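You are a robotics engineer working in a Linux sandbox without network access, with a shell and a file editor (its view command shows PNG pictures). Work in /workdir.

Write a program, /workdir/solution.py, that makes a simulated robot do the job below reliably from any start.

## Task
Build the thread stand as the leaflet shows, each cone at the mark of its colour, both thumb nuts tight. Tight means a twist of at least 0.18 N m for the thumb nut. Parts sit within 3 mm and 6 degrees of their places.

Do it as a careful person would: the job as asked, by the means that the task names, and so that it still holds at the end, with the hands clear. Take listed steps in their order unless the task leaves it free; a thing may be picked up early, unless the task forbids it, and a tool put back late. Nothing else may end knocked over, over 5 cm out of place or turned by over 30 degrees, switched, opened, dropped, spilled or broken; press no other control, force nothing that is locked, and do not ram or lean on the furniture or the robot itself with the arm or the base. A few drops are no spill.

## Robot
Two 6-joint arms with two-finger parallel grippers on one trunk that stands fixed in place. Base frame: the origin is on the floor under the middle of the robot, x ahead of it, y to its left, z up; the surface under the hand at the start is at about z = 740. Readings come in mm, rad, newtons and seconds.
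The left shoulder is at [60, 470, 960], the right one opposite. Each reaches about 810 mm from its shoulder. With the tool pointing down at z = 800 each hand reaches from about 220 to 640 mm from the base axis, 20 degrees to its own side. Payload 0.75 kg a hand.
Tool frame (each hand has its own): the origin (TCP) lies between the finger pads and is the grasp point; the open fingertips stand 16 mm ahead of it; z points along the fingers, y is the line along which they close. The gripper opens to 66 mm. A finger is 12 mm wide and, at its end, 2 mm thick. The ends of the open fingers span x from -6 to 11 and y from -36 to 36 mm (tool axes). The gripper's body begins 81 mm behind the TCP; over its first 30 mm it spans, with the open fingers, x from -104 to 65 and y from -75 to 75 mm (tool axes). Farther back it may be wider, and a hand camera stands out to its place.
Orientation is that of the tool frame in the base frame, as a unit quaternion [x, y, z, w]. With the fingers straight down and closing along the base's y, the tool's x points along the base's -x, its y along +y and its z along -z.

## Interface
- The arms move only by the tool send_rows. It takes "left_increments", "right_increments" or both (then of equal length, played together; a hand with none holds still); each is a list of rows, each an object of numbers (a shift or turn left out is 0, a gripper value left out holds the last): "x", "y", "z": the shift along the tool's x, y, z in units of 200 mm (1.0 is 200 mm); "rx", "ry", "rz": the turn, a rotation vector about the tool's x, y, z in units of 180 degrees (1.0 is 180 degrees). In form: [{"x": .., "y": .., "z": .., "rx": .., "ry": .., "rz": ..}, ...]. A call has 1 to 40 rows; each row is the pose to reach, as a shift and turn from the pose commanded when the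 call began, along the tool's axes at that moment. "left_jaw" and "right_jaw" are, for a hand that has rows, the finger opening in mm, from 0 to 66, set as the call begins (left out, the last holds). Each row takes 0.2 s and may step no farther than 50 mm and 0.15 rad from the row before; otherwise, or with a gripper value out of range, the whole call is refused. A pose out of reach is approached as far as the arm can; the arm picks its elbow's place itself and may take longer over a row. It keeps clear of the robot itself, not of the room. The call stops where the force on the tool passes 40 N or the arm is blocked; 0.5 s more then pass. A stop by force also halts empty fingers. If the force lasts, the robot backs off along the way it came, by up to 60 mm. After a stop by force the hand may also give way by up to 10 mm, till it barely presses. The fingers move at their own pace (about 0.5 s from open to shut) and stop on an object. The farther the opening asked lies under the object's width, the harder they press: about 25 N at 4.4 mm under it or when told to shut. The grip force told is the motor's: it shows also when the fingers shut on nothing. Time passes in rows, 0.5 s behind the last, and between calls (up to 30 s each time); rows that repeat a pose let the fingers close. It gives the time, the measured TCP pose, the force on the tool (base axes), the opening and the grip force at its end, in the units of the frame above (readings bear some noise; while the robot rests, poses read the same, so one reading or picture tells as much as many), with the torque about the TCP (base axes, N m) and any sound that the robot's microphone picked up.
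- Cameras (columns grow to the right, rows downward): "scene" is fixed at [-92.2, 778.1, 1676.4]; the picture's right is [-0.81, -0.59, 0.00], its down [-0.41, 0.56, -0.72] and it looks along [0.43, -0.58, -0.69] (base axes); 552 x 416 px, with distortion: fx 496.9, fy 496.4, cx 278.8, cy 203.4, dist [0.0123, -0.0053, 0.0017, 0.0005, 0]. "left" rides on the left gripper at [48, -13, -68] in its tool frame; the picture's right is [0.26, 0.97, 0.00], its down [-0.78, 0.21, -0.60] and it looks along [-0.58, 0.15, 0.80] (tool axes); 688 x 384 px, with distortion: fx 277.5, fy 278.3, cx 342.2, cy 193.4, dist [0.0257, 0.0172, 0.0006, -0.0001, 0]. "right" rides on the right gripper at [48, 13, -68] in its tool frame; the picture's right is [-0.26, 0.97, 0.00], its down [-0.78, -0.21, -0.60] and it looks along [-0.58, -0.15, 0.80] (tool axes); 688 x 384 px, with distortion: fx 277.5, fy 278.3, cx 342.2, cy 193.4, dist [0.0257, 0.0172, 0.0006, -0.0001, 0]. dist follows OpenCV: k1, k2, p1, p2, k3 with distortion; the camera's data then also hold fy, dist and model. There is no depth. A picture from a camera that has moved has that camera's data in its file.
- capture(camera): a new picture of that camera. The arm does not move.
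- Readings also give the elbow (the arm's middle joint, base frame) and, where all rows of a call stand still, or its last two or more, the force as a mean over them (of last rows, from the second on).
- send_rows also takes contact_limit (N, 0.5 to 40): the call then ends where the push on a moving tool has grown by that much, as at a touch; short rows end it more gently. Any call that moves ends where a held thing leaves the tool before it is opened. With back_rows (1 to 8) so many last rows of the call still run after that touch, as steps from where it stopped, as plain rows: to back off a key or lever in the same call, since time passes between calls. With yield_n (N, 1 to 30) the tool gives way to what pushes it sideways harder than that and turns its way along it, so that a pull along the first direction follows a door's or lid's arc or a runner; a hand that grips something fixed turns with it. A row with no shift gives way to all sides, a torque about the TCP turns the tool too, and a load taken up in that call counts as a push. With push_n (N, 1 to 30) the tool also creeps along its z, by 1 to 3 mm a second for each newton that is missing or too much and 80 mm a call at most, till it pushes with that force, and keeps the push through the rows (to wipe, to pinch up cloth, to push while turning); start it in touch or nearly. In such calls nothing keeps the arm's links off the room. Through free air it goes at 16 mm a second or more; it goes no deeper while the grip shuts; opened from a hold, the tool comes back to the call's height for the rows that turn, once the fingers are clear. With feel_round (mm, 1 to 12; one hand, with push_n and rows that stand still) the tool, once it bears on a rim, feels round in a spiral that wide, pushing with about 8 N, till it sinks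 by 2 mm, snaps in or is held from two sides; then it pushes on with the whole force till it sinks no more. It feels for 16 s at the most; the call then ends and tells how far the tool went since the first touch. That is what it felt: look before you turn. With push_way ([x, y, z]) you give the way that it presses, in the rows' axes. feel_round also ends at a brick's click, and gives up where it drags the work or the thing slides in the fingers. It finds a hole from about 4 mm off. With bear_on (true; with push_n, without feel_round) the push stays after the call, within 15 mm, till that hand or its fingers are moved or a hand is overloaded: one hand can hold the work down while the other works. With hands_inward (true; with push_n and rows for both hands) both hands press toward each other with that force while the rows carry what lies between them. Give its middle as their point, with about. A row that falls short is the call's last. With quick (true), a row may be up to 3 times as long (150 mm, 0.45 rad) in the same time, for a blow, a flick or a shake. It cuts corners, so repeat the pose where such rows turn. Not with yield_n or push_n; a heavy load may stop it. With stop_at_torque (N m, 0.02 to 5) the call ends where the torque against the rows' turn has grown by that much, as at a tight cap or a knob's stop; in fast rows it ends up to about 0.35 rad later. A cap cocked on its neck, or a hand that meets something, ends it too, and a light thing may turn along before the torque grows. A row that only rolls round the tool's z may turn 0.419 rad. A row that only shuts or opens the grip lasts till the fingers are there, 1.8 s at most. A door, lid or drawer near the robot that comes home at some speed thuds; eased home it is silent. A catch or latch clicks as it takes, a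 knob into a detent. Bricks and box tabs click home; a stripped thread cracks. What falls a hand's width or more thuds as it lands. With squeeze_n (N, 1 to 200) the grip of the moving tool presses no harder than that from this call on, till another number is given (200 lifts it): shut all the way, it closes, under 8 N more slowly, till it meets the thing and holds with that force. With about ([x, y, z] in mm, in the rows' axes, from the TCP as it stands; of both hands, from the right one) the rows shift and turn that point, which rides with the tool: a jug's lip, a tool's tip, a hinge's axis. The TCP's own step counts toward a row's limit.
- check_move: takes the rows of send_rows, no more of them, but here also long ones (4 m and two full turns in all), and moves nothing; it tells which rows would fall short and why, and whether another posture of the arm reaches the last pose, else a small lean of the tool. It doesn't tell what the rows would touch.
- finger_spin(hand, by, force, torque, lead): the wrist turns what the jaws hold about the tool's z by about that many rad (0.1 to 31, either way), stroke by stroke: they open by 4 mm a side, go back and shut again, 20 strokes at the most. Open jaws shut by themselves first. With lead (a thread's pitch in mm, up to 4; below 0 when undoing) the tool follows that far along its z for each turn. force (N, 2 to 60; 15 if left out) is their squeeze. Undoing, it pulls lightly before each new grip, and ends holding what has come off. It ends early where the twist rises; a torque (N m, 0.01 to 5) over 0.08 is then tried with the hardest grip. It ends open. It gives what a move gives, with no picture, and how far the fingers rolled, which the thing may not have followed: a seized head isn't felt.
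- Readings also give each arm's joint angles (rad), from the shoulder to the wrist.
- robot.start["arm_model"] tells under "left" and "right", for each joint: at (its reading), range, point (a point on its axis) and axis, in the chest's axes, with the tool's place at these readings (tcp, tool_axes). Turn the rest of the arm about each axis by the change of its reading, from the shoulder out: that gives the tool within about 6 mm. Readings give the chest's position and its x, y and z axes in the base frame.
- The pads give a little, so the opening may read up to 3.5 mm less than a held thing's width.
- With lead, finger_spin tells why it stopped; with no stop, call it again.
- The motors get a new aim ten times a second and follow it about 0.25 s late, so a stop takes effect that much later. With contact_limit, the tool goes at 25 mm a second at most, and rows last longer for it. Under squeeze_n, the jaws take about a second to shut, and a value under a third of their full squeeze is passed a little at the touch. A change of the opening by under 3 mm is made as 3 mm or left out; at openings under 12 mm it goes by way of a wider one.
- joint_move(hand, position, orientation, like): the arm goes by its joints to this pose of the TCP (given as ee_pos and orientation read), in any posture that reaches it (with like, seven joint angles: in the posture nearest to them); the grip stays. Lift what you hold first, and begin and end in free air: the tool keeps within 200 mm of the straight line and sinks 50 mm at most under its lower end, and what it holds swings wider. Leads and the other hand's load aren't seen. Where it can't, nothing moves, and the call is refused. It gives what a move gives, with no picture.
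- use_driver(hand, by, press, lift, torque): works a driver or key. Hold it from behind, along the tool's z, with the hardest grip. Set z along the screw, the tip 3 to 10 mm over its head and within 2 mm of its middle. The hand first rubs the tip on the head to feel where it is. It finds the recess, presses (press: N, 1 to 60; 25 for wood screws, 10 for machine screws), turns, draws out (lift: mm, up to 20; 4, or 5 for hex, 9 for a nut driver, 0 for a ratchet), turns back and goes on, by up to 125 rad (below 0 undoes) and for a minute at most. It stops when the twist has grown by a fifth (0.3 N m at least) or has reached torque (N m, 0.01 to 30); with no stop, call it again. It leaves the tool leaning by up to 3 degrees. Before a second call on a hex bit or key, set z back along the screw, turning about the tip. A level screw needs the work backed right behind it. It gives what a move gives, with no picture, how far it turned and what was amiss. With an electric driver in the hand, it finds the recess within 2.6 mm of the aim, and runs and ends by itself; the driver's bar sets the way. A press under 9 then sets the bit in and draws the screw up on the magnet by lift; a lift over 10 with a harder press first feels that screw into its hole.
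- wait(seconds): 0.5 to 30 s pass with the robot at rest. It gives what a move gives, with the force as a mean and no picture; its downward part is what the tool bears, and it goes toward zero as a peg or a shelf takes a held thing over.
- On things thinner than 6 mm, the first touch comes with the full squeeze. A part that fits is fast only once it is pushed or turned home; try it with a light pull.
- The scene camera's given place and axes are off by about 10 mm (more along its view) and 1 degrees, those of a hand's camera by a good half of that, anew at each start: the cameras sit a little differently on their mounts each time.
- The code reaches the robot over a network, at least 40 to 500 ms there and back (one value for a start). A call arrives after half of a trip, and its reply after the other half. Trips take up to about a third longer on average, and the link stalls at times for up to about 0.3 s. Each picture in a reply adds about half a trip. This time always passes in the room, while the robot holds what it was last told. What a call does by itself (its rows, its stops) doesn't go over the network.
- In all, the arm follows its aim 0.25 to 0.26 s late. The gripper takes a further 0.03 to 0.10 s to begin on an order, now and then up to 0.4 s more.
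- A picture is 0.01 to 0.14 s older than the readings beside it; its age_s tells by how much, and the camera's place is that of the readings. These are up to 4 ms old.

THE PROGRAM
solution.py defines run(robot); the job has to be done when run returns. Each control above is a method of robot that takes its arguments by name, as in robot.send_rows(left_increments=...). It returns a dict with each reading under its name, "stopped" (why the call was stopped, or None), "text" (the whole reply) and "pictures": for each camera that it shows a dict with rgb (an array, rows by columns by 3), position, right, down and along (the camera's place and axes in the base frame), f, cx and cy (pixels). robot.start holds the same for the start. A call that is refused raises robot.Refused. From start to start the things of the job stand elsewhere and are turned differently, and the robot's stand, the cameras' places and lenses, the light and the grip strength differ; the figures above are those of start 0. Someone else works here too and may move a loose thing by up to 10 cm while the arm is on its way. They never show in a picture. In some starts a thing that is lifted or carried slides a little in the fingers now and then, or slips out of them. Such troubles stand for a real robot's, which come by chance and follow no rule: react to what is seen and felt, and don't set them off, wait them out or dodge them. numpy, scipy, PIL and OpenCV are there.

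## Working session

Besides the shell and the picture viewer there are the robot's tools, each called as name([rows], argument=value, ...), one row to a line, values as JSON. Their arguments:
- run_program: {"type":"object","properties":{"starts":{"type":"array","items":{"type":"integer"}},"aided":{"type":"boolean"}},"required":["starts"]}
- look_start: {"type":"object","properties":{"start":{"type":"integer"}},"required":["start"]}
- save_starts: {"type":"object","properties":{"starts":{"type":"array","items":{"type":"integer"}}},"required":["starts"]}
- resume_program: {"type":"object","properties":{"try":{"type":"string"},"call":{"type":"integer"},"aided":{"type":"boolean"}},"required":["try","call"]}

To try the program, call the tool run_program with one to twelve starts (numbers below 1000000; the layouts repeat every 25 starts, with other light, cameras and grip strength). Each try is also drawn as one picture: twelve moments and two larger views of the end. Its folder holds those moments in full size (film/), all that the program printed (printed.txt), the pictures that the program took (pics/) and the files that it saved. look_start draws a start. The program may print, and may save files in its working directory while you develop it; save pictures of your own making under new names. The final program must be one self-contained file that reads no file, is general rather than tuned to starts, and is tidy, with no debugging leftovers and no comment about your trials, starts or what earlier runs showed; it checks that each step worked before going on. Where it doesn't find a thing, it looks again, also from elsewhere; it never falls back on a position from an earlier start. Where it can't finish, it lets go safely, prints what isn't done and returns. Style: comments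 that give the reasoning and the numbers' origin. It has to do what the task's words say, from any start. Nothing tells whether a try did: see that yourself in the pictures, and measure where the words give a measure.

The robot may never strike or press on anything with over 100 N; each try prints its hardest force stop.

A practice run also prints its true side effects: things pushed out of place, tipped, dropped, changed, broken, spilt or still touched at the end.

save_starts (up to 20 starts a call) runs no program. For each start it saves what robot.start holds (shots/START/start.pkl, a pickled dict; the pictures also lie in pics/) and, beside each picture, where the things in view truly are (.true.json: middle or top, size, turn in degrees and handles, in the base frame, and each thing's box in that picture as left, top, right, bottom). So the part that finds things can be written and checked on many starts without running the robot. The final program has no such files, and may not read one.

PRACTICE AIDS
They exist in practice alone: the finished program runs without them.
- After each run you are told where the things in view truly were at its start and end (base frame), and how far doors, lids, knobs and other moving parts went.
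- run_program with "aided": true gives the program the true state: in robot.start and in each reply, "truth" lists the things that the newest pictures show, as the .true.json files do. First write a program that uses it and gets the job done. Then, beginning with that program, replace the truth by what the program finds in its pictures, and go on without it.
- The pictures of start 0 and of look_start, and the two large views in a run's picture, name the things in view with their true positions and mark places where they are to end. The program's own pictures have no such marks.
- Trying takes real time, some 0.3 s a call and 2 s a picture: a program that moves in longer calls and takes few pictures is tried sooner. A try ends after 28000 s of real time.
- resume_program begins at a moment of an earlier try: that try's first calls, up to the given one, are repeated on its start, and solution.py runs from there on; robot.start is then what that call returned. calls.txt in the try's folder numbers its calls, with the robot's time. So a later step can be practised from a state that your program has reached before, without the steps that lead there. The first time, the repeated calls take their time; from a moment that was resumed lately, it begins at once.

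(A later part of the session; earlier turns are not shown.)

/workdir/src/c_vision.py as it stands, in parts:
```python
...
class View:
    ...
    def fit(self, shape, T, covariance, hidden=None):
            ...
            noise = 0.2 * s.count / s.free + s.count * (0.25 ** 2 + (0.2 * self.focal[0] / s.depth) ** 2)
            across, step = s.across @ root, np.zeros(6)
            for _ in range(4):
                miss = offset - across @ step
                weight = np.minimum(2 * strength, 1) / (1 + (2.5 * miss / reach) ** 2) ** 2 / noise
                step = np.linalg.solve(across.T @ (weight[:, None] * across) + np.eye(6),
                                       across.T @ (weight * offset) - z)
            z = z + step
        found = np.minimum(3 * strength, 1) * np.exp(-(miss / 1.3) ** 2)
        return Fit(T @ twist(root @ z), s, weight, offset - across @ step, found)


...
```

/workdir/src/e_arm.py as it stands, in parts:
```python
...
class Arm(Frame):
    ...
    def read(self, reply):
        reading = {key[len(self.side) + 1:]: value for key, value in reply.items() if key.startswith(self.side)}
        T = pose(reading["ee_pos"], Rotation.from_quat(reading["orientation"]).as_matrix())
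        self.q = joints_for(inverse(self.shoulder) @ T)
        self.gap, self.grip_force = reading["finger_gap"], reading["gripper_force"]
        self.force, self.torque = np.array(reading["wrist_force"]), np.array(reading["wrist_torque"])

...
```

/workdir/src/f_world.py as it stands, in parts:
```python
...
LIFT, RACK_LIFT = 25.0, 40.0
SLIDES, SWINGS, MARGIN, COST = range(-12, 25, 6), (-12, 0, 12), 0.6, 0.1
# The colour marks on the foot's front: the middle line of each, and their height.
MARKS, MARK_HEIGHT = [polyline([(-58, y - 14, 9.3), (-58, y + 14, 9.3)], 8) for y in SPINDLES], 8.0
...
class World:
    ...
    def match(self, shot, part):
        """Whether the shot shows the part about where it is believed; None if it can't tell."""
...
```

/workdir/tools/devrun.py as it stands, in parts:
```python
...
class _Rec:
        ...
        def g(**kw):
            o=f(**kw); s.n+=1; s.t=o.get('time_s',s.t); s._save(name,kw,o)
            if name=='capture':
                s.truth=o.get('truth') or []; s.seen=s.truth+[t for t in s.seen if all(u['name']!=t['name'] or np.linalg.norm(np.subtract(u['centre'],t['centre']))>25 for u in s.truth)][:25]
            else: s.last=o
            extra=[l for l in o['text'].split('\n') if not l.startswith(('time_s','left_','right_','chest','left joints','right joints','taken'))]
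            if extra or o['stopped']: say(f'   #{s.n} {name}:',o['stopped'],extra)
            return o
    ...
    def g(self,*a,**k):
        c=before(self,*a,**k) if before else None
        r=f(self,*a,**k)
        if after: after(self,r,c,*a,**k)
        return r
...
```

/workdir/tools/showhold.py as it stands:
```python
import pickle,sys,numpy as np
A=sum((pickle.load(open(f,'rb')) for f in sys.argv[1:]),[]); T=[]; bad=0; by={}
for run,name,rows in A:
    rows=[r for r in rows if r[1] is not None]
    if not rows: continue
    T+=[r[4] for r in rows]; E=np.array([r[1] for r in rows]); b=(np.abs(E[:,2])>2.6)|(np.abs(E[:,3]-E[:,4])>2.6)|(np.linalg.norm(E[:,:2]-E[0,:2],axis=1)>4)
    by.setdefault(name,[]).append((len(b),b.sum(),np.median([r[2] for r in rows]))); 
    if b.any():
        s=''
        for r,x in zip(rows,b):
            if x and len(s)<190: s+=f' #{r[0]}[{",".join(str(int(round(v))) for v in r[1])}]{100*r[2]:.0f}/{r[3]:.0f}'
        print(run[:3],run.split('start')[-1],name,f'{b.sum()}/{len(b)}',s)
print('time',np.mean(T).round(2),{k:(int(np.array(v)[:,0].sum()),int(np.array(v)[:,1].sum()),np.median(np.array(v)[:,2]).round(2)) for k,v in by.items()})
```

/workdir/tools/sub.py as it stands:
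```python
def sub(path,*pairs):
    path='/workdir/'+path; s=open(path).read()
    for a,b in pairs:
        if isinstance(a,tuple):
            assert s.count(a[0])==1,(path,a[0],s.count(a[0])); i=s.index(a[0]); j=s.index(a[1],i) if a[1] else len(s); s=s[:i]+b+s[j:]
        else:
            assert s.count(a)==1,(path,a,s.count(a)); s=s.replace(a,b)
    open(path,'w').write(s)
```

View /workdir/v/a.png

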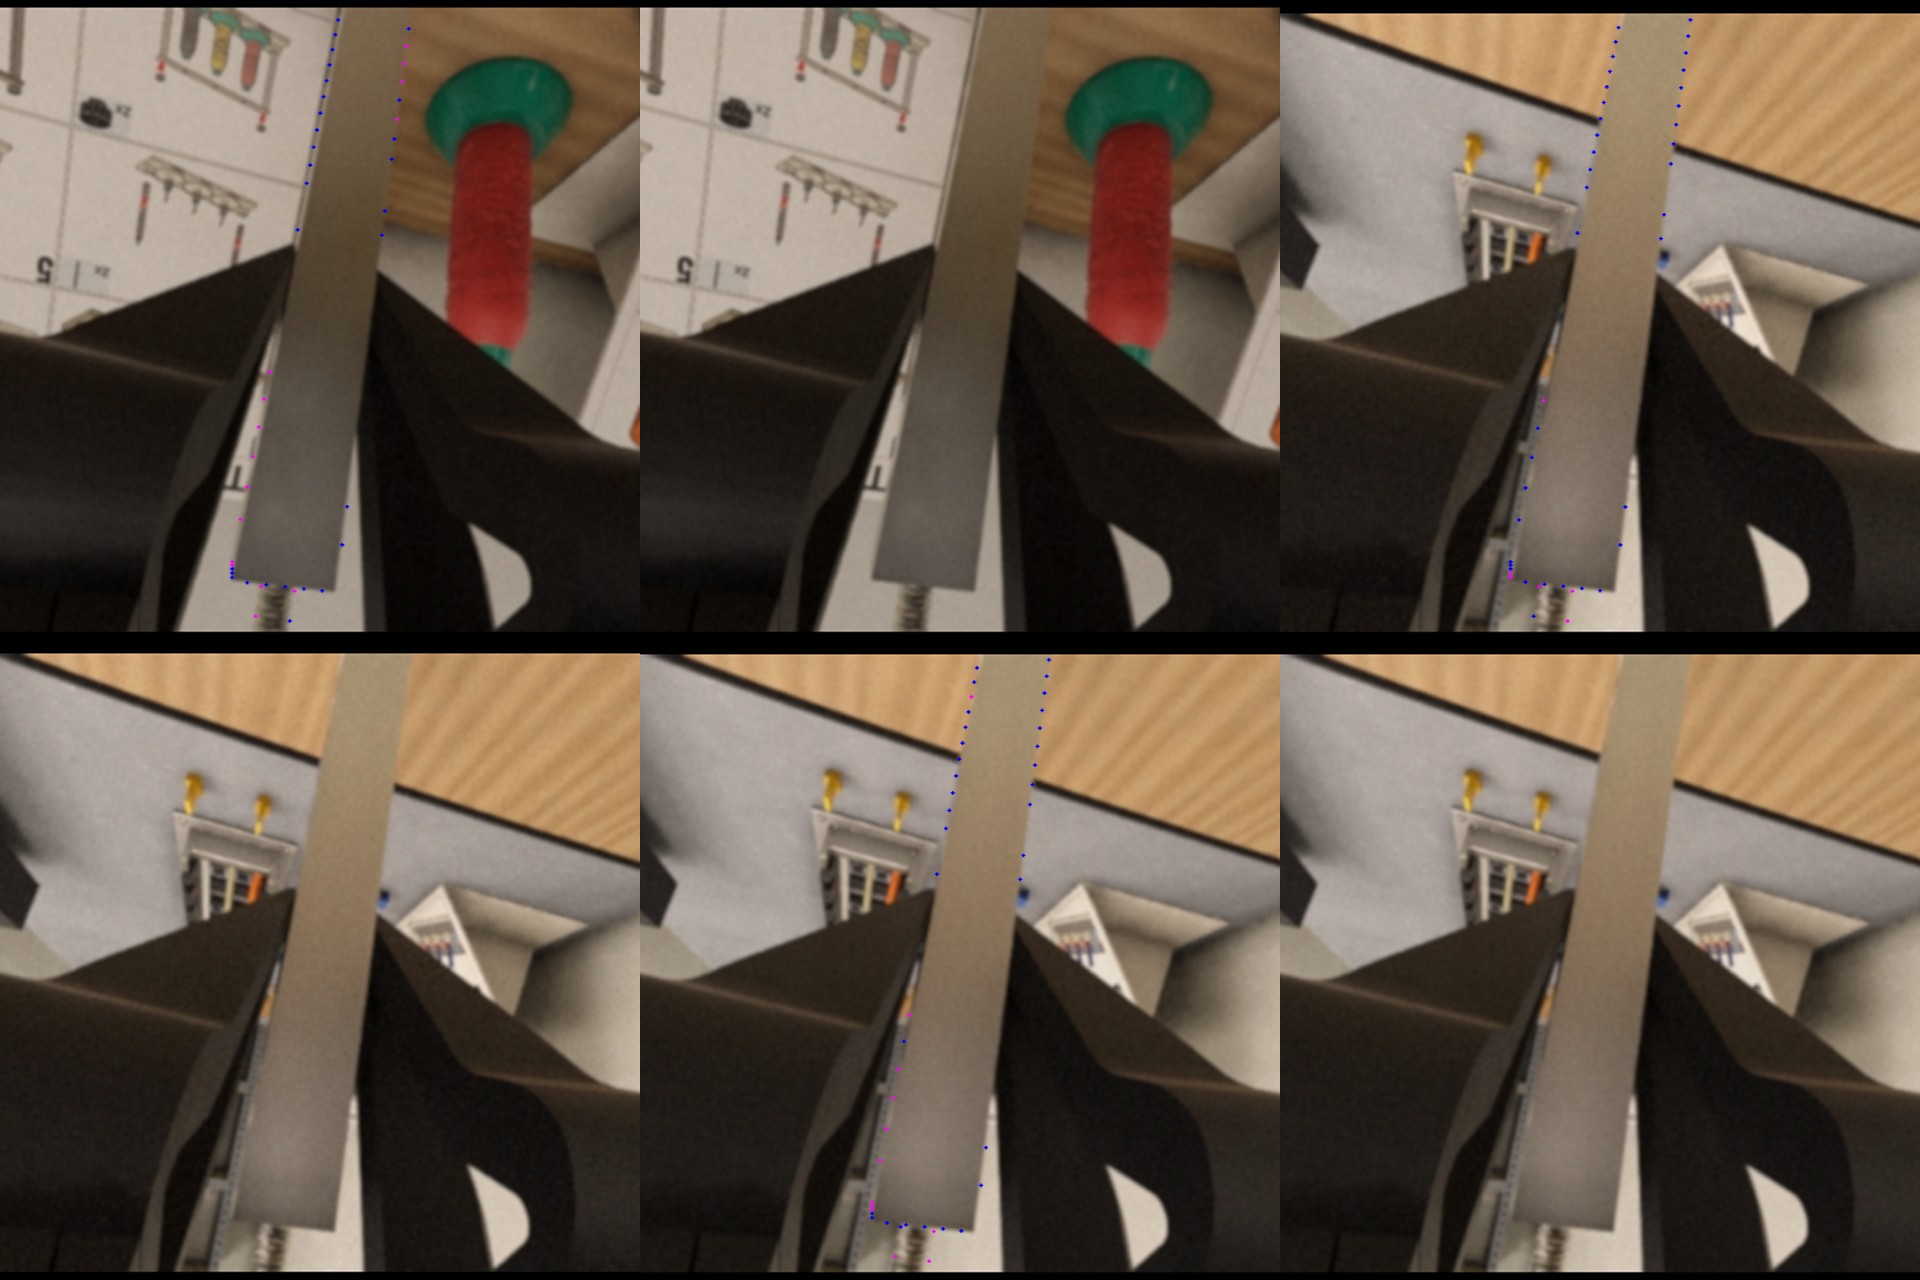

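```bash
cd /workdir; cat > /tmp/e.py <<'E'
exec(open('tools/sub.py').read())
sub('src/c_vision.py',
('''        found = np.minimum(3 * strength, 1) * np.exp(-(miss / 1.3) ** 2)
''','''        allowed = np.hypot(1.3, 0.45 * self.focal[0] / s.depth)     # close up, the shapes' own errors show
        found = np.minimum(3 * strength, 1) * np.exp(-(miss / allowed) ** 2)
'''))
sub('src/f_world.py',('0.6, 0.1\n','0.8, 0.1\n'))
E
python3 /tmp/e.py; export OMP_NUM_THREADS=1 KINDS="post bar"; time (python3 tools/offhold.py /tmp/h1.pkl 020_start{0,3,4,5,7,8} 018_start{0,1,2} & python3 tools/offhold.py /tmp/h2.pkl 020_start{9,10,11,12,13} 018_start{3,4,5}; wait); python3 tools/showhold.py /tmp/h1.pkl /tmp/h2.pkl
```

```text
020 0 post 3/6  #308[3,-2,0,0,1]86/12 #319[2,-2,0,0,0]82/12 #321[2,-2,0,1,1]83/12
020 4 bar 1/5  #471[1,0,4,2,2]88/30
020 5 post 2/10  #325[-10,1,0,13,5]74/11 #327[-9,1,1,13,5]72/11
020 5 post 1/18  #449[-3,-1,-1,1,2]88/10
018 4 bar 1/1  #85[0,0,1,1,180]91/30
018 4 bar 1/1  #132[0,0,0,0,180]88/30
time 0.5 {'post': (120, 6, np.float64(0.86)), 'bar': (66, 3, np.float64(0.89))}
real	1m8.556s
user	1m45.570s
sys	0m1.068s
```

```bash
cd /workdir; python3 - <<'E'
import re,glob
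for f in sorted(glob.glob('runs/020_*/log.txt')):
    eps=[]
    for l in open(f):
        if 'TIGHTEN' in l: eps.append([])
        elif eps:
            m=re.match(r'\s+turn n(\d+) T (\S+) F.* g(\S+)',l)
            if m: eps[-1].append(f'{float(m[2])*100:.0f}'+('' if m[1]=='1' else "'")+(f'(g{m[3]})' if float(m[2])>.13 and len(eps[-1])%4==0 else ''))
            m=re.search(r'jaw \(0,\) -> (\S+) f(\S+)',l)
            if m and (not eps[-1] or eps[-1][-1]!='END'): eps[-1].append(f'|g{m[1]}'); F=m[2]
            if 'stroke' in l: eps[-1].append(l.strip()[:20])
            if 'SEATED' in l or 'SETBACK' in l: eps[-1].append('END')
    for e in eps[:3]:
        e=e[:e.index('END')] if 'END' in e else e
        pre=[int(re.match(r'-?\d+',x)[0]) for x in e[1:-32] if re.match(r'-?\d',x)]
        print(f.split('/')[1][4:],'f',F,e[0] if e else '','free max',max(pre,default=0),'n>13',sum(p>13 for p in pre),len(pre),':',' '.join(e[-32:]))
E
```

```text
start0 f 25.2 stroke 41 lean 0.0 free max 8 n>13 0 64 : 3' 2' 2' 4' 3' 5' |g26.3 2' 0' 2' 5' 7' 3' 4' 2' 4' 0' |g26.0 1' 3' 3' 3' 8' 13' 16(g26.0) 22 25 29 35(g26.3) 28 20 34
start0 f 25.2 stroke 41 lean 0.0 free max 8 n>13 0 63 : 5' 5' 2' 4' 4' 6' 6' |g26.5 3' 4' 3' 5' 6' 4' 1' 4' 4' 2' |g26.3 1' 6' 4' 1' 5' 4' 9' 10' 26' 21 25(g26.0) 37 38
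start11 f 33.4 stroke 41 lean 0.0 free max 8 n>13 0 60 : 4' 0' 8' 5' 5' 1' 4' 0' 4' 5' |g25.9 7' 3' 5' 6' 3' 3' 4' 3' -1' 2' |g25.9 3' 9' 3' 0' 5' 14' 19(g25.9) 19 31 36
start11 f 33.4 stroke 41 lean 0.0 free max 7 n>13 0 62 : 3' 2' 7' 2' 3' 4' 2' 6' |g26.1 1' 8' 7' 2' -3' 6' 2' 2' 3' 7' |g25.9 3' 1' 5' 4' 1' 6' 8' 14' 19 26 36(g25.9) 45
start12 f 33.2 stroke 41 lean 0.0 free max 10 n>13 0 62 : 4' 6' 2' 6' 6' 3' 3' 7' |g26.0 2' 5' 1' 2' 1' 1' 0' 4' 4' 4' |g26.1 7' 3' 2' 5' 7' 16' 20(g26.1) 22 25 26 37(g26.0) 43
start12 f 33.2 stroke 41 lean 0.0 free max 9 n>13 0 60 : 7' 5' 2' 4' 4' 3' 2' 5' 7' 3' |g26.1 3' 6' 5' 2' 4' 3' 8' 3' 3' 4' |g26.0 5' 3' 7' 2' 6' 20' 21(g26.0) 22 30 38
start13 f 23.9 stroke 41 lean 0.0 free max 11 n>13 0 74 : 2' 3' 1' 2' 0' 2' |g26.2 3' 10' 5' 3' 7' 11' 27'(g26.2) 32 25 23 20(g26.2) 36 30 15 26(g25.9) 15 14 -1 0 |g26.2 23' 16 11 -4 9'
start13 f 23.9 stroke 41 lean 0.0 free max 0 n>13 0 0 : stroke 41 lean 0.0 |g26.2 19' 28 32(g26.2) 17 22 12 14(g24.3) -1 -1 5'
start13 f 23.9 stroke 41 lean 0.0 free max 0 n>13 0 0 : stroke 41 lean 0.0 |g26.2 11' 27' -2 19 0 3 -2'
start4 f 24.9 stroke 41 lean 0.0 free max 10 n>13 0 83 : 1' 4' 12' 31'(g26.3) 20 16 17 27(g26.0) 21 15 27 35(g26.3) 16 24 15 14(g24.6) |g26.3 25 15 19(g26.3) 24 22 12 30(g26.3) 30 14 22 -1 14 -5 -16 9'
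start4 f 24.9 stroke 41 lean 0.0 free max 0 n>13 0 0 : stroke 41 lean 0.0 |g26.3 7'
start4 f 24.9 stroke 41 lean 0.0 free max 0 n>13 0 0 : stroke 41 lean 0.0 |g26.3 10'
start5 f 32.0 stroke 41 lean 0.0 free max 9 n>13 0 60 : 3' 2' 7' 0' 4' 4' 7' 6' 4' 1' |g26.2 -3' -2' 1' 4' 5' 4' 1' 4' 2' 3' |g26.2 4' 5' 1' 3' 13' 6 12 29' 37 40
start5 f 32.0 stroke 15 lean 15.0 free max 10 n>13 0 75 : 5' |g26.4 7' 3' 5' 4' |g26.4 6' 7' 7' 9' |g26.4 5' 5' 3' 7' |g26.2 4' 4' 3' 10' |g26.0 8' 5' 3' 8' |g26.0 7' 11' 27'(g26.0) 32 44
start7 f 33.5 stroke 41 lean 0.0 free max 8 n>13 0 60 : 4' 6' 7' 3' 5' 0' 2' 1' -2' 6' |g26.2 0' 4' 2' 3' 3' 3' 5' 3' 4' 6' |g26.2 3' 1' 3' 2' 2' 9' 26'(g26.2) 28 35 41
start7 f 33.5 stroke 15 lean 25.0 free max 5 n>13 0 3 : 5' |g25.9 6' 5' 3' 7' |g25.9 6' 3' 4' 6' |g26.2 5' 4' 5' 6' |g26.4 5' 8' 4' 3' |g26.4 5' 7' 8' 4' |g26.4 5' 3' 4' 8' |g0.0
start7 f 33.5 stroke 15 lean 25.0 free max 10 n>13 0 46 : 4' 6' |g26.2 4' 4' 5' 4' |g25.9 6' 6' 5' 4' |g25.9 9' 5' 7' 6' |g25.9 2' 3' 2' 10' |g25.9 7' 2' 7' 3' |g26.2 7' 9' 40' 41
start8 f 32.7 stroke 41 lean 0.0 free max 8 n>13 0 59 : 1' |g26.2 2' 1' 5' 3' 6' 3' 4' 2' 3' 5' |g26.3 0' 1' 4' 3' 3' 4' 2' 2' 4' 7' |g26.2 1' 1' 6' 5' 4' 10' 36'(g26.0) 34
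start8 f 32.7 stroke 41 lean 0.0 free max 8 n>13 0 60 : |g26.3 4' 4' 4' 4' 3' 4' 4' 4' 2' 3' |g26.0 -2' 7' 5' 0' 2' 3' 4' 4' 2' -1' |g26.0 3' 7' 5' 1' 3' 10' 28'(g26.0) 38 47
start9 f 33.2 stroke 41 lean 0.0 free max 11 n>13 0 59 : 6' |g26.0 5' 1' 6' 3' 5' 4' 3' 2' 3' 4' |g26.4 5' 4' 2' 5' 1' 4' 2' 5' 3' 4' |g26.2 3' 7' 3' 2' 1' 9' 35'(g26.2) 32
start9 f 33.2 stroke 41 lean 0.0 free max 10 n>13 0 60 : 5' 1' 4' 0' 4' 6' 2' 5' 1' 5' |g26.0 1' 6' 6' 3' 2' 2' -2' 3' 4' 3' |g26.0 2' 0' 4' 2' 2' 6' 8' 27' 39 41
```

```bash
cd /workdir; sed -n 786,818p runs/020_start7/log.txt | cut -c1-170; sed -n 250,262p runs/020_start0/log.txt | cut -c1-200; sed -n 432,442p runs/020_start8/log.txt | cut -c1-200
```

```text
   #698 t1185 r jaw (0,) -> 26.4 f33.4 F [-0.5 -0.8  3.3]
      turn n4 T 0.05 F [4.5 4.4 0.6] g26.4
      turn n4 T 0.08 F [-1.6 -3.6 -5.8] g26.4
      turn n4 T 0.04 F [-2.9 -4.6  0.8] g26.4
      turn n2 T 0.03 F [-3.3 -6.  -0.1] g26.4
   #703 t1192 r jaw (44,) -> 44.4 f0.0 F [-0.9 -2.   0.5]
  #705 t1196 r look cpu 0.3: foot[97/7]
   #706 t1197 r glide z269.4 miss [-0.18  0.05 -0.09] rot [-0.24  0.03 -0.1 ] F [-5.  -3.4 -1.7] g44.4 lag [ 2  3 22 -3 -7  4] 
   #707 t1199 r jaw (0,) -> 26.4 f33.0 F [-2.3 -1.8  0.3]
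      turn n4 T 0.05 F [4.4 3.7 1.4] g26.4
      turn n4 T 0.07 F [-3.8 -4.3 -6.2] g26.4
      turn n4 T 0.08 F [-2.7 -4.3 -2.2] g26.4
      turn n2 T 0.04 F [-3. -6. -2.] g26.4
   #712 t1206 r jaw (44,) -> 44.4 f0.1 F [0.2 2.1 2.2]
  #714 t1209 r look cpu 0.3: foot[94/7]
   #715 t1211 r glide z269.2 miss [ 0.2   0.21 -5.39] rot [-0.45  0.11 -0.1 ] F [5.5 4.8 1.3] g44.4 lag [ 3 42  3 -4  2  3] 
   #716 t1212 r glide z269.2 miss [-0.56  1.05  5.62] rot [ 0.19 -0.4  -0.32] F [-0.9 -0.4 -1.9] g44.4 lag [-2 51  7 -1 -2  0] 
   #717 t1213 r glide z269.2 miss [ 1.02 -0.36  1.36] rot [ 0.25 -0.05  0.01] F [1.3 1.3 1.5] g44.4 lag [ 2 23 -6 -3  6  2] 
   #718 t1215 r jaw (0,) -> 26.4 f32.8 F [-0.3  0.6  0.1]
      turn n4 T 0.05 F [5.8 4.5 1.4] g26.4
      turn n4 T 0.03 F [-3.2 -4.5 -5.6] g26.2
      turn n4 T 0.04 F [-3.3 -5.6 -0.4] g26.2
      turn n2 T 0.08 F [-2.5 -4.8 -0.4] g26.2
   #723 t1221 r jaw (44,) -> 44.2 f0.0 F [-2.4 -5.7 -2.9]
  #725 t1225 r look cpu 0.3: foot[96/7]
   #726 t1226 r glide z268.4 miss [-1.36 -0.12  2.01] rot [ 0.13 -0.15  0.07] F [5.2 4.7 2. ] g44.2 lag [-1 44  7 -2  1  2] 
   #727 t1228 r glide z268.4 miss [-0.94  0.25  2.92] rot [ 0.06  0.09 -0.56] F [-2.8 -2.8 -0.6] g44.2 lag [ 5  3 11 -5  1  1] 
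   #728 t1229 r glide z268.4 miss [ 1.02 -1.06 -3.93] rot [-0.22  0.33  0.07] F [0.1 0.5 1. ] g44.2 lag [ 2  8 -1 -6  6 -3] 
   #729 t1230 r glide z268.4 miss [0.55 2.53 9.19] rot [ 0.84 -0.9  -0.17] F [5.5 3.5 0.6] g44.2 lag [-1 47  3 -5  5  3] 
   #730 t1231 r jaw (0,) -> 0.0 f22.9 F [ 0.9  0.2 -0.3]
#730 t1231 SETBACK the fingers missed the thumb nut
   #731 t1232 r jaw (44,) -> 43.7 f0.0 F [5.5 4.9 1.7]
   #732 t1234 r glide z309.2 miss [-1.19  0.3  -1.34] rot [-0.3   0.05 -0.17] F [-4.4 -3.5 -2.7] g43.7 lag [-2  3 25 -1 -8 -4] 
   #213 t382 l glide z134.4 miss [-0.24  0.28  0.25] rot [0.05 0.15 0.01] F [-4.5  1.   0.2] g66.0 lag [ 4  3 14 -8  9  9] 
   #214 t383 l glide z130.1 miss [ 0.31 -0.59 -0.69] rot [-0.07  0.04 -0.05] F [-2.7  0.9 -0.5] g66.0 lag [ 2  6 12 -3  8  2] 
   #215 t385 l jaw (0,) -> 46.3 f24.6 F [-1.5 -0.5 -0.5]
   #216 t386 l glide z25.0 miss [-1.72 -0.61 -4.07] rot [ 0.1   0.46 -0.1 ] F [-0.2  0.1 -3.4] g46.3 lag [ 0 52 14 -5 -1  4] 
  #217 t386 l look cpu 0.2: cone*[72/10][-0.3 -0.2  0.2][-0.1  0.1  0. ]
== checkpoint 217
#217 t386 PUT a free spot at [573. 128. 740.]
#217 t386 SETBACK the left arm finds no free way
== checkpoint 217
#217 t386 PUT a free spot at [573. 128. 740.]
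#217 t386 SETBACK the left arm finds no free way
== checkpoint 217
#217 t386 PUT a free spot at [598. 340. 740.]
== checkpoint 359
  #360 t744 l travel [ 475.  519. 1063.] miss [ 2.53 -0.18 -0.19] cpu 0.2 dur 8.6
   #361 t745 l jaw (66.0,) -> 66.0 f0.0 F [-4.6 -0.4 -2.3]
  #362 t745 l look cpu 0.5: foot[90/31][-0.2 -0.1 -0. ][-0.   0.  -0.1]
#362 t745 SEATED the left post True off [ 0.01  0.03 -1.13] tilt 0.1
== checkpoint 362
  #363 t753 l travel [362. 225. 805.] miss [-1.39  1.61 -0.97] cpu 0.2 dur 7.8
  #364 t753 l look cpu 0.3: foot[51/27][ 0.3 -0.  -0. ][-0. -0.  0.]
#364 t753 SETBACK the colours of cones and marks are not all seen
== checkpoint 364
  #365 t758 l travel [325. 222. 801.] miss [ 0.34 -0.39  0.58] cpu 0.1 dur 5.5
```

```bash
cd /workdir; ls; wc -l src/*.py; cat src/a_geometry.py src/b_shapes.py
```

```text
drop.json
drops
old
pics
runs
shots
solution.py
src
start0
tools
v
   154 src/a_geometry.py
   315 src/b_shapes.py
   212 src/c_vision.py
    73 src/d_belief.py
   201 src/e_arm.py
   429 src/f_world.py
   115 src/g_trace.py
   269 src/h_plan.py
   303 src/i_handle.py
   318 src/j_job.py
  2389 total
import contextlib
import itertools

import cv2
import numpy as np
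from scipy.sparse.csgraph import dijkstra
from scipy.spatial.distance import cdist
from scipy.spatial.transform import Rotation
from scipy.stats import qmc


# ----------------------------------------------------------------------------
# Poses and the arm's kinematics.  Lengths are mm, angles rad, poses 4 x 4.
# ----------------------------------------------------------------------------

TABLE_Z = 740.0
UP = np.array([0.0, 0.0, 1.0])
DEG = np.pi / 180

# Link lengths and joint ranges as robot.start["arm_model"] gives them.  Elbow and
# wrist stay bent a little: straight (0.196 and 0 rad), they would lose a freedom.
UPPER_ARM = np.array([59.55, 0.0, 300.0])
FOREARM = 300.0
WRIST_TO_TCP = 199.8
JOINT_LOW = np.array([-3.054, -1.815, 0.27, -3.054, 0.12, -3.054])
JOINT_HIGH = np.array([3.054, 1.222, 3.107, 3.054, 2.199, 3.054])


def unit(v):
    return v / np.maximum(np.linalg.norm(v, axis=-1, keepdims=True), 1e-12)


def wrap(angle, period=2 * np.pi):
    return (angle + period / 2) % period - period / 2


def turn(axis, angle):
    """Rotation matrices about base axis 0, 1 or 2; angle may be an array."""
    c, s = np.cos(angle), np.sin(angle)
    i, j = (axis + 1) % 3, (axis + 2) % 3
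    R = np.zeros(np.shape(angle) + (3, 3))
    R[..., axis, axis] = 1
    R[..., i, i], R[..., i, j], R[..., j, i], R[..., j, j] = c, -s, s, c
    return R


def pose(p=(0, 0, 0), R=np.eye(3)):
    p, R = np.asarray(p, float), np.asarray(R)
    T = np.zeros(np.broadcast_shapes(p.shape[:-1], R.shape[:-2]) + (4, 4))
    T[..., :3, :3], T[..., :3, 3], T[..., 3, 3] = R, p, 1
    return T


def inverse(T):
    Rt = np.swapaxes(T[..., :3, :3], -1, -2)
    return pose(-(Rt @ T[..., :3, 3:])[..., 0], Rt)


def apply(T, points):
    return np.asarray(points, float) @ np.swapaxes(T[..., :3, :3], -1, -2) + (
        T[:3, 3] if T.ndim == 2 else T[..., None, :3, 3])


def twist(v):
    """The pose that lies a small shift v[:3] and turn v[3:] from the origin."""
    return pose(v[:3], Rotation.from_rotvec(v[3:]).as_matrix())


def untwist(T):
    return np.r_[T[:3, 3], Rotation.from_matrix(T[:3, :3]).as_rotvec()]


def adjoint(T):
    """Carries a twist from the frame T to the frame in which T is given."""
    R = T[:3, :3]
    return np.block([[R, np.cross(T[:3, 3], R.T).T], [np.zeros((3, 3)), R]])


def shifted(T, by):
    return pose(T[..., :3, 3] + by, T[..., :3, :3])


def raised(T, height):
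    return shifted(T, np.multiply.outer(height, UP))


def backed(T, distance):
    """A tool pose, drawn back along its fingers."""
    return T @ pose(np.multiply.outer(distance, -UP))


def standing(x, y, z, yaw=0.0):
    return pose(np.stack(np.broadcast_arrays(x, y, z), -1), turn(2, yaw))


def yaw_of(T):
    return np.arctan2(T[1, 0], T[0, 0])


def tilt_of(T):
    return np.arccos(np.clip(T[2, 2], -1, 1))


def leaning(azimuth, lean):
    """Tool axes with the closing line level and the fingers pointing down,
    leaned toward the azimuth.  The camera is on the side they lean away from."""
    return turn(2, azimuth) @ turn(1, np.pi - np.asarray(lean))


def link_poses(q):
    """Elbow, wrist and tool pose in the shoulder's frame, for joint angles (..., 6)."""
    upper = turn(2, q[..., 0]) @ turn(1, q[..., 1])
    fore = upper @ turn(1, q[..., 2])
    tool = fore @ turn(2, q[..., 3]) @ turn(1, q[..., 4]) @ turn(2, q[..., 5])
    elbow = upper @ UPPER_ARM
    wrist = elbow + FOREARM * fore[..., 2]
    return elbow, wrist, pose(wrist + WRIST_TO_TCP * tool[..., 2], tool)


def forward(q):
    return link_poses(q)[2]


def joints_for(T):
    """Joint angles for tool poses in the shoulder's frame, with the wrist pitched
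    down.  Beyond the reach the arm comes out straight, which is out of range."""
    w = T[..., :3, 3] - WRIST_TO_TCP * T[..., :3, 2]
    upper, crank = np.linalg.norm(UPPER_ARM), np.arctan2(UPPER_ARM[0], UPPER_ARM[2])
    bend = np.arccos(np.clip(((w * w).sum(-1) - upper ** 2 - FOREARM ** 2) / (2 * upper * FOREARM), -1, 1))
    waist = np.arctan2(w[..., 1], w[..., 0])
    shoulder = (np.arctan2(np.hypot(w[..., 0], w[..., 1]), w[..., 2]) - crank
                - np.arctan2(FOREARM * np.sin(bend), upper + FOREARM * np.cos(bend)))
    fore = turn(2, waist) @ turn(1, shoulder + bend + crank)
    M = np.swapaxes(fore, -1, -2) @ T[..., :3, :3]
    return np.stack([waist, shoulder, bend + crank, np.arctan2(M[..., 1, 2], M[..., 0, 2]),
                     np.arccos(np.clip(M[..., 2, 2], -1, 1)),
                     np.arctan2(M[..., 2, 1], -M[..., 2, 0])], -1)


def in_range(q, margin=0.0):
    return ((q > JOINT_LOW + margin) & (q < JOINT_HIGH - margin)).all(-1)


def jacobian(q):
    """The tool's twist, in its own frame, for each joint's turn."""
    moved = inverse(forward(q)) @ forward(q + 1e-4 * np.eye(6))
    return np.c_[moved[:, :3, 3], Rotation.from_matrix(moved[:, :3, :3]).as_rotvec()].T / 1e-4


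def polyline(corners, count):
    """count points on each leg of a line through the corners, with the last corner."""
    corners = np.asarray(corners, float)
    legs = [np.linspace(a, b, count, endpoint=False) for a, b in zip(corners, corners[1:])]
    return np.vstack(legs + [corners[-1:]])
# ----------------------------------------------------------------------------
# Shapes: the edges that a camera can find on a part, and its solid bodies.
# ----------------------------------------------------------------------------

# How a face differs from what lies across its edge, as weights on R, G, B.
# White parts beat the wood most in blue, green ones fall short of it in red.
WHITE = (0.0, 0.2, 0.8)
LIT = (0.33, 0.34, 0.33)
DARK = (-0.45, -0.4, -0.15)
GREEN = (-1.0, 0.0, 0.0)
TUBE = (-0.8, 0.6, 0.0)     # a cone's green core, even against black thread
ANY = (0.0, 0.0, 0.0)       # a change of colour, either way


class Shape:
    """Edges are kept as samples.  Each lies between a main face and a second
    one.  It is an outline where one of them is seen and a crease where both are."""

    def __init__(self):
        self.parts = []         # sampled edges
        self.flanks = []        # cone flanks, whose outline depends on the view
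        self.boxes = []         # (low corner, high corner)
        self.drums = []         # (x, y, z low, z high, r low, r high)

    def add_edge(self, points, tangent, main, second, outline, crease):
        n = len(points)
        looks = [np.full(3, np.nan) if look is None else look for look in (outline, crease)]
        self.parts.append([np.broadcast_to(np.asarray(a, float), (n, 3))
                           for a in (points, tangent, main, second, *looks)])

    def line(self, a, b, main, second, outline, crease=None, step=4.0):
        a, b = np.array(a, float), np.array(b, float)
        n = int(np.clip(round(np.linalg.norm(b - a) / step), 4, 48))
        t = np.linspace(0.5, n - 0.5, n)[:, None] / n * 0.9 + 0.05
        self.add_edge(a + t * (b - a), unit(b - a), unit(np.array(main, float)),
                      unit(np.array(second, float)), outline, crease)

    def ring(self, r, z, main, second, outline, crease=None, at=(0, 0), n=24):
        """A level circle; the faces' normals are given as (outward, upward).
        Each quarter counts as an edge of its own."""
        for a in np.split((np.arange(n) + 0.5) * 2 * np.pi / n, 4):
            out = np.c_[np.cos(a), np.sin(a), 0 * a]
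            self.add_edge(r * out + (*at, z), np.cross(UP, out), unit(main[0] * out + main[1] * UP),
                          unit(second[0] * out + second[1] * UP), outline, crease)

    def frame(self, half_x, half_y, z, up, outline, crease=None, at=(0, 0), hole=False, step=4.0):
        """The four edges of a level face that looks up (1) or down (-1), or of a hole in it."""
        corners = np.array([(1, 1), (-1, 1), (-1, -1), (1, -1), (1, 1)]) * (half_x, half_y)
        for a, b in zip(corners, corners[1:]):
            wall = unit(np.r_[a + b, 0.0]) * (-1 if hole else 1)
            self.line((*(a + at), z), (*(b + at), z), up * UP, wall, outline, crease, step)

    def uprights(self, half_x, half_y, low, high, outline, crease, at=(0, 0), step=4.0):
        for sx, sy in ((1, 1), (-1, 1), (-1, -1), (1, -1)):
            x, y = at[0] + sx * half_x, at[1] + sy * half_y
            self.line((x, y, low), (x, y, high), (sx, 0, 0), (0, sy, 0), outline, crease, step)

    def drum(self, low, high, r_low, r_high, look=None, at=(0, 0), n=6):
        self.drums.append((*at, low, high, r_low, r_high))
        if look is not None:
            self.flanks.append((*at, low, high, r_low, r_high, look, n))

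    def box(self, half_x, half_y, low, high, at=(0, 0)):
        self.boxes.append((np.array([at[0] - half_x, at[1] - half_y, low]),
                           np.array([at[0] + half_x, at[1] + half_y, high])))

    def edges(self, eye):
        """The samples as seen from eye: points, tangents, a direction into the
        face that is seen, its look (NaN if the edge is hidden) and edge numbers."""
        points, tangent, main, second, outline, crease = (np.vstack(a) for a in zip(*self.parts))
        group = np.repeat(np.arange(len(self.parts)), [len(p[0]) for p in self.parts])
        ray = unit(eye - points)
        facing = np.c_[(main * ray).sum(1), (second * ray).sum(1)]
        sees_main, sees_second = (facing > 0.02).T
        look = np.where((sees_main & sees_second)[:, None], crease, outline)
        # A face seen nearly edge-on puts a crease too close to the outline to tell them apart.
        look[~(sees_main | sees_second) | sees_main & sees_second & (facing.min(1) < 0.08)] = np.nan
        own, other = (np.where(sees_main[:, None], a, b) for a, b in ((main, second), (second, main)))
        into = unit((own * other).sum(1)[:, None] * own - other)
        found = [(points, tangent, into, look, group)]
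        for x, y, low, high, r_low, r_high, look, n in self.flanks:
            slope = (r_high - r_low) / (high - low)
            cosine = (r_low + slope * (eye[2] - low)) / max(np.hypot(eye[0] - x, eye[1] - y), 1e-6)
            z = np.linspace(low, high, 2 * n + 1)[1::2, None]
            for way in (1, -1):
                a = np.arctan2(eye[1] - y, eye[0] - x) + way * np.arccos(np.clip(cosine, -1, 1))
                out = np.array([np.cos(a), np.sin(a), 0])
                found.append(((x, y, 0) + (r_low + slope * (z - low)) * out + z * UP,
                              np.tile(unit(UP + slope * out), (n, 1)), np.tile(-out, (n, 1)),
                              np.tile(look if abs(cosine) < 0.97 else (np.nan,) * 3, (n, 1)),
                              np.full(n, len(self.parts) + len(found))))
        return [np.concatenate(a) for a in zip(*found)]

    def hides(self, eye, points, margin):
        """Whether the body, grown by margin, cuts the lines from eye to points."""
        way = points - eye
        way = np.where(np.abs(way) < 1e-9, 1e-9, way)
        end = 1 - 1.5 / np.linalg.norm(way, axis=1)     # an edge does not hide itself
        hidden = np.zeros(len(points), bool)
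        for low, high in self.boxes:
            a, b = (low - margin - eye) / way, (high + margin - eye) / way
            hidden |= np.maximum(np.minimum(a, b).max(1), 0) < np.minimum(np.maximum(a, b).min(1), end)
        for x, y, low, high, r_low, r_high in self.drums:
            a, b = (low - margin - eye[2]) / way[:, 2], (high + margin - eye[2]) / way[:, 2]
            start, stop = np.maximum(np.minimum(a, b), 0), np.minimum(np.maximum(a, b), end)
            slope = (r_high - r_low) / (high - low)
            r, dr, off = r_low + margin + slope * (eye[2] - low), slope * way[:, 2], eye[:2] - (x, y)
            square = (way[:, :2] ** 2).sum(1) - dr ** 2
            linear = way[:, :2] @ off - r * dr
            nearest = np.clip(-linear / np.where(square > 1e-9, square, 1e-9), start, np.maximum(stop, start))
            inside = [square * t * t + 2 * linear * t + off @ off - r * r < 0 for t in (start, stop, nearest)]
            hidden |= (start < stop) & np.any(inside, 0)
        return hidden

    def distance(self, points):
        """From points (n x 3) to the nearest solid body; below 0 inside it."""
        beyond = [np.maximum(low - points, points - high) for low, high in self.boxes]
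        for x, y, low, high, r_low, r_high in self.drums:
            radius = np.interp(points[:, 2], (low, high), (r_low, r_high))
            slant = (high - low) / np.hypot(high - low, r_high - r_low)
            beyond.append(np.c_[(np.hypot(points[:, 0] - x, points[:, 1] - y) - radius) * slant,
                                np.maximum(low - points[:, 2], points[:, 2] - high)])
        return np.min([np.linalg.norm(np.maximum(b, 0), axis=1) + np.minimum(b.max(1), 0) for b in beyond], 0)

    def corners(self):
        """Points whose convex hull is the shape's."""
        circle = turn(2, np.arange(12) * np.pi / 6)[:, :, 0]
        return np.vstack([list(itertools.product(*zip(low, high))) for low, high in self.boxes]
                         + [r * circle + (x, y, z) for x, y, low, high, r_low, r_high in self.drums
                            for r, z in ((r_low, low), (r_high, high))])


# The parts, measured in calibrated close-ups.  Each stands on z = 0 with its middle
# on the z axis; the foot's and the bar's length lies along y.
SPINDLES = (110.0, 0.0, -110.0)
SOCKETS = (187.0, -187.0)
PLATE_TOP, SOCKET_TOP, SPINDLE_TOP = 14.2, 38.8, 115.0
HUB_TOP, HOLDER_TOP, NUT_TOP = 20.5, 33.8, 18.3
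POST_SHOULDER, POST_TOP = 215.0, 237.0
BAR_TOP, REST_TOP, RACK_FLOOR = 7.8, 14.0, 8.0
RACK_SLOTS = (30.0, -30.0)
BENCH_FRONT, MAT_EDGE = -405.0, -355.0      # x and y from the leaflet's lower edge; the mat is the right neighbour's
TOP, BOTTOM, OUTSIDE, INSIDE = (0, 1), (0, -1), (1, 0), (-1, 0)


def foot_shape():
    s = Shape()
    s.box(57.9, 204.8, 0, PLATE_TOP)
    s.frame(57.9, 204.8, PLATE_TOP, 1, WHITE, WHITE, step=6)
    s.frame(57.9, 204.8, 4.3, -1, WHITE, step=9)
    for y in SPINDLES:
        s.drum(PLATE_TOP, SPINDLE_TOP - 2, 4, 4, ANY, (0, y), n=12)
        s.ring(3.2, SPINDLE_TOP - 1, TOP, OUTSIDE, WHITE, None, (0, y), n=8)
        for way in (1, -1):     # the ends of the colour mark on the front face
            end = y + 22 * way
            s.line((-57.9, end, 6.3), (-57.9, end, 12.2), (-1, 0, 0), (0.1, -way, 0), WHITE, WHITE, step=10)
    for y in SOCKETS:
        s.box(14, 14, PLATE_TOP, SOCKET_TOP - 3, (0, y))
        s.frame(9.5, 9.5, SOCKET_TOP - 2.5, 1, None, LIT, (0, y), hole=True, step=3)
    return s


def dish_shape():
    s = Shape()
    s.drum(0, 3, 52.5, 52.5)
    s.drum(3, HUB_TOP, 10.5, 10.5)
    s.ring(53.7, 7.9, TOP, (1, -0.3), WHITE, WHITE, n=72)
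    s.ring(10.5, HUB_TOP, TOP, OUTSIDE, None, LIT)
    s.ring(4.3, HUB_TOP, TOP, INSIDE, LIT, LIT, n=16)
    return s


def holder_shape():
    s = Shape()
    s.drum(0, 12, 14.3, 14.3, DARK, n=3)
    s.drum(12, HOLDER_TOP, 14.1, 10.9, DARK)
    s.ring(14.1, 0, BOTTOM, OUTSIDE, DARK)
    s.ring(14.1, 12, (1, 0.2), OUTSIDE, DARK)
    s.ring(10.9, HOLDER_TOP, TOP, (1, 0.2), DARK, LIT)
    for z, face in ((0, BOTTOM), (HOLDER_TOP, TOP)):
        s.ring(4.1, z, face, INSIDE, LIT, LIT, n=12)
    return s


def nut_shape():
    s = Shape()
    s.drum(0, 6, 8.1, 8.1)
    s.drum(6, NUT_TOP, 13.8, 13.8, DARK, n=4)
    s.ring(8.1, 0, BOTTOM, OUTSIDE, DARK, n=16)
    s.ring(13.7, 6, BOTTOM, OUTSIDE, DARK)
    s.ring(13.5, NUT_TOP - 0.1, TOP, OUTSIDE, DARK)
    s.ring(12.9, NUT_TOP, TOP, OUTSIDE, None, LIT, n=16)        # inside the chamfer
    for z, face in ((0, BOTTOM), (NUT_TOP, TOP)):
        s.ring(3.15, z, face, INSIDE, LIT, LIT, n=12)
    return s


def post_shape():
    s = Shape()
    s.box(8, 8, 0, POST_SHOULDER)
    s.drum(POST_SHOULDER, POST_TOP - 1, 2.8, 2.8, ANY, n=5)
    for low, high in ((2, 70), (70, 140), (140, POST_SHOULDER)):
        s.uprights(8, 8, low, high, ANY, ANY, step=6)
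    s.ring(2.4, POST_TOP - 0.3, TOP, (1, 0.7), ANY, n=8)
    s.frame(8, 8, 0, -1, ANY, step=3)
    s.frame(8, 8, POST_SHOULDER, 1, ANY, ANY, step=3)
    return s


def cone_shape():
    s = Shape()
    s.drum(0.3, 32, 46, 25.4, GREEN)
    s.drum(32, 130, 23.4, 23.4, ANY, n=14)
    s.drum(130, 143, 23.4, 22.7)
    s.drum(143, 152.5, 22.7, 20.6, ANY, n=3)
    s.drum(152.5, 164, 20.6, 14, ANY, n=4)
    s.drum(164, 171.5, 13.5, 13.1, TUBE, n=3)
    s.drum(171.5, 174, 13.1, 11.3)
    s.ring(46, 0.3, (1, 1), BOTTOM, GREEN, n=48)
    s.ring(14, 164, (1, 0.5), OUTSIDE, None, TUBE, n=32)
    s.ring(11.4, 174, TOP, (1, 0.7), TUBE)
    s.ring(9.8, 174, TOP, INSIDE, LIT, LIT, n=16)
    return s


def bar_shape():
    s = Shape()
    s.box(12, 201.9, 0, BAR_TOP)
    s.frame(12, 201.9, BAR_TOP, 1, WHITE, WHITE)
    s.frame(12, 201.9, 0, -1, WHITE, step=8)
    for y in SOCKETS:
        s.ring(3.4, BAR_TOP, TOP, INSIDE, WHITE, WHITE, (0, y), n=12)
    for y in SPINDLES:
        s.ring(2, BAR_TOP, TOP, INSIDE, WHITE, WHITE, (0, y), n=8)
    return s


def rack_shape():
    """The black block in which the posts wait."""
    s = Shape()
    s.box(52, 22, 0, RACK_FLOOR)
    s.frame(52, 22, RACK_FLOOR, 1, DARK)
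    s.frame(52, 22, 0, -1, DARK)
    for x in RACK_SLOTS:
        s.box(14, 14, RACK_FLOOR, 32, (x, 0))
    return s


def rests_shape():
    """The two black blocks on which the bar waits."""
    s = Shape()
    for y in (70, -70):
        s.box(24, 16, 0, REST_TOP, (0, y))
    return s


SHEET_TOP = turn(1, 28 * DEG) @ (0, 0, 297)     # a leaflet is an A3 sheet that leans back by 28 degrees


def add_easel(s, at=(0, 0)):
    """A leaflet's body, as a stair that rises from the middle of its lower edge."""
    for x, _, z in np.arange(6)[:, None] / 6 * SHEET_TOP:
        s.box(80 - x / 2, 210, z, z + SHEET_TOP[2] / 6, (at[0] + 82 + x / 2, at[1]))


def leaflet_shape():
    s = Shape()
    face = np.cross(SHEET_TOP, (0, 1, 0))
    s.line((0, -210, 1), (0, 210, 1), face, -UP, WHITE, step=10)
    for y in (210, -210):
        s.line((0, y, 1), SHEET_TOP / 2 + (0, y, 0), face, (40, y, 0), ANY, ANY, step=10)
    add_easel(s)
    return s


def surroundings_shape():
    """What to keep clear of, measured from the middle of the leaflet's lower edge."""
    s = Shape()
    for x, y, top in (((-900, -460), (-2000, 2000), 95),        # the robot's platform
                      ((200, 600), (-2000, 2000), 900),         # the wall
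                      ((-265, -115), (385, 540), 30),           # the left neighbour's tray,
                      ((-410, 0), (480, 1500), 40),             # small parts
                      ((-280, 0), (540, 1500), 140),            # and work
                      ((-410, 200), (-1500, -420), 60),         # the right neighbour's parts
                      ((-20, 200), (-1500, -480), 300)):        # and leaflet
        s.box(np.ptp(x) / 2, np.ptp(y) / 2, -200, top, (np.mean(x), np.mean(y)))
    add_easel(s, (-42, 595))                                    # the left neighbour's leaflet
    return s


def fingers_shape(gap):
    """The fingers' outline in the tool frame, as the hand's camera sees it."""
    s = Shape()
    for way in (1, -1):
        g = way * gap / 2
        s.line((8.1, g, 16), (-1.8, g, 16), (0, -way, 0), (0, 0, 1), DARK, step=1.5)
        s.line((-1.8, g, 16), (-21.9, g + 5.55 * way, -40), (0, -way, 0), (-1, 0, 0.25), DARK, step=2.5)
        s.line((8.1, g + 1.9 * way, 16), (14.4, g + 15.9 * way, -16), (1, 0, 0.25), (0, way, 0.4), DARK, step=1.5)
    return s


def hand_spheres(gap):
    """Spheres (x, y, z, r) that fill the hand, in the tool frame.  The sizes follow the
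    task's figures and pictures of one hand by the other."""
    g = gap / 2
    rods = [[(0, 0, -105, 27), (0, 0, -200, 34)],                   # motor and wrist
            [(-45, 0, -115, 14), (-80, 0, -110, 28)],               # bracket with its box
            [(54, -14, -76, 14), (54, 14, -76, 14)],                # camera
            [(-8, -48, -84, 19), (-8, 48, -84, 19)], [(6, -48, -84, 19), (6, 48, -84, 19)]]     # rail
    for way in (1, -1):
        for x in (-13, 10):
            rods.append([(x / 4 + 2, way * (g + 9), -10, 7), (x, way * (g + 17), -45, 12),
                         (x, way * (g + 22), -72, 15)])
        rods.append([(3, way * (g + 1), 16, 0), (3, way * (g + 4), 2, 0)])    # the tips, as points
    return np.vstack([polyline(rod, max(1, round(np.linalg.norm(np.subtract(*rod[:2])) / 22))) for rod in rods])
```

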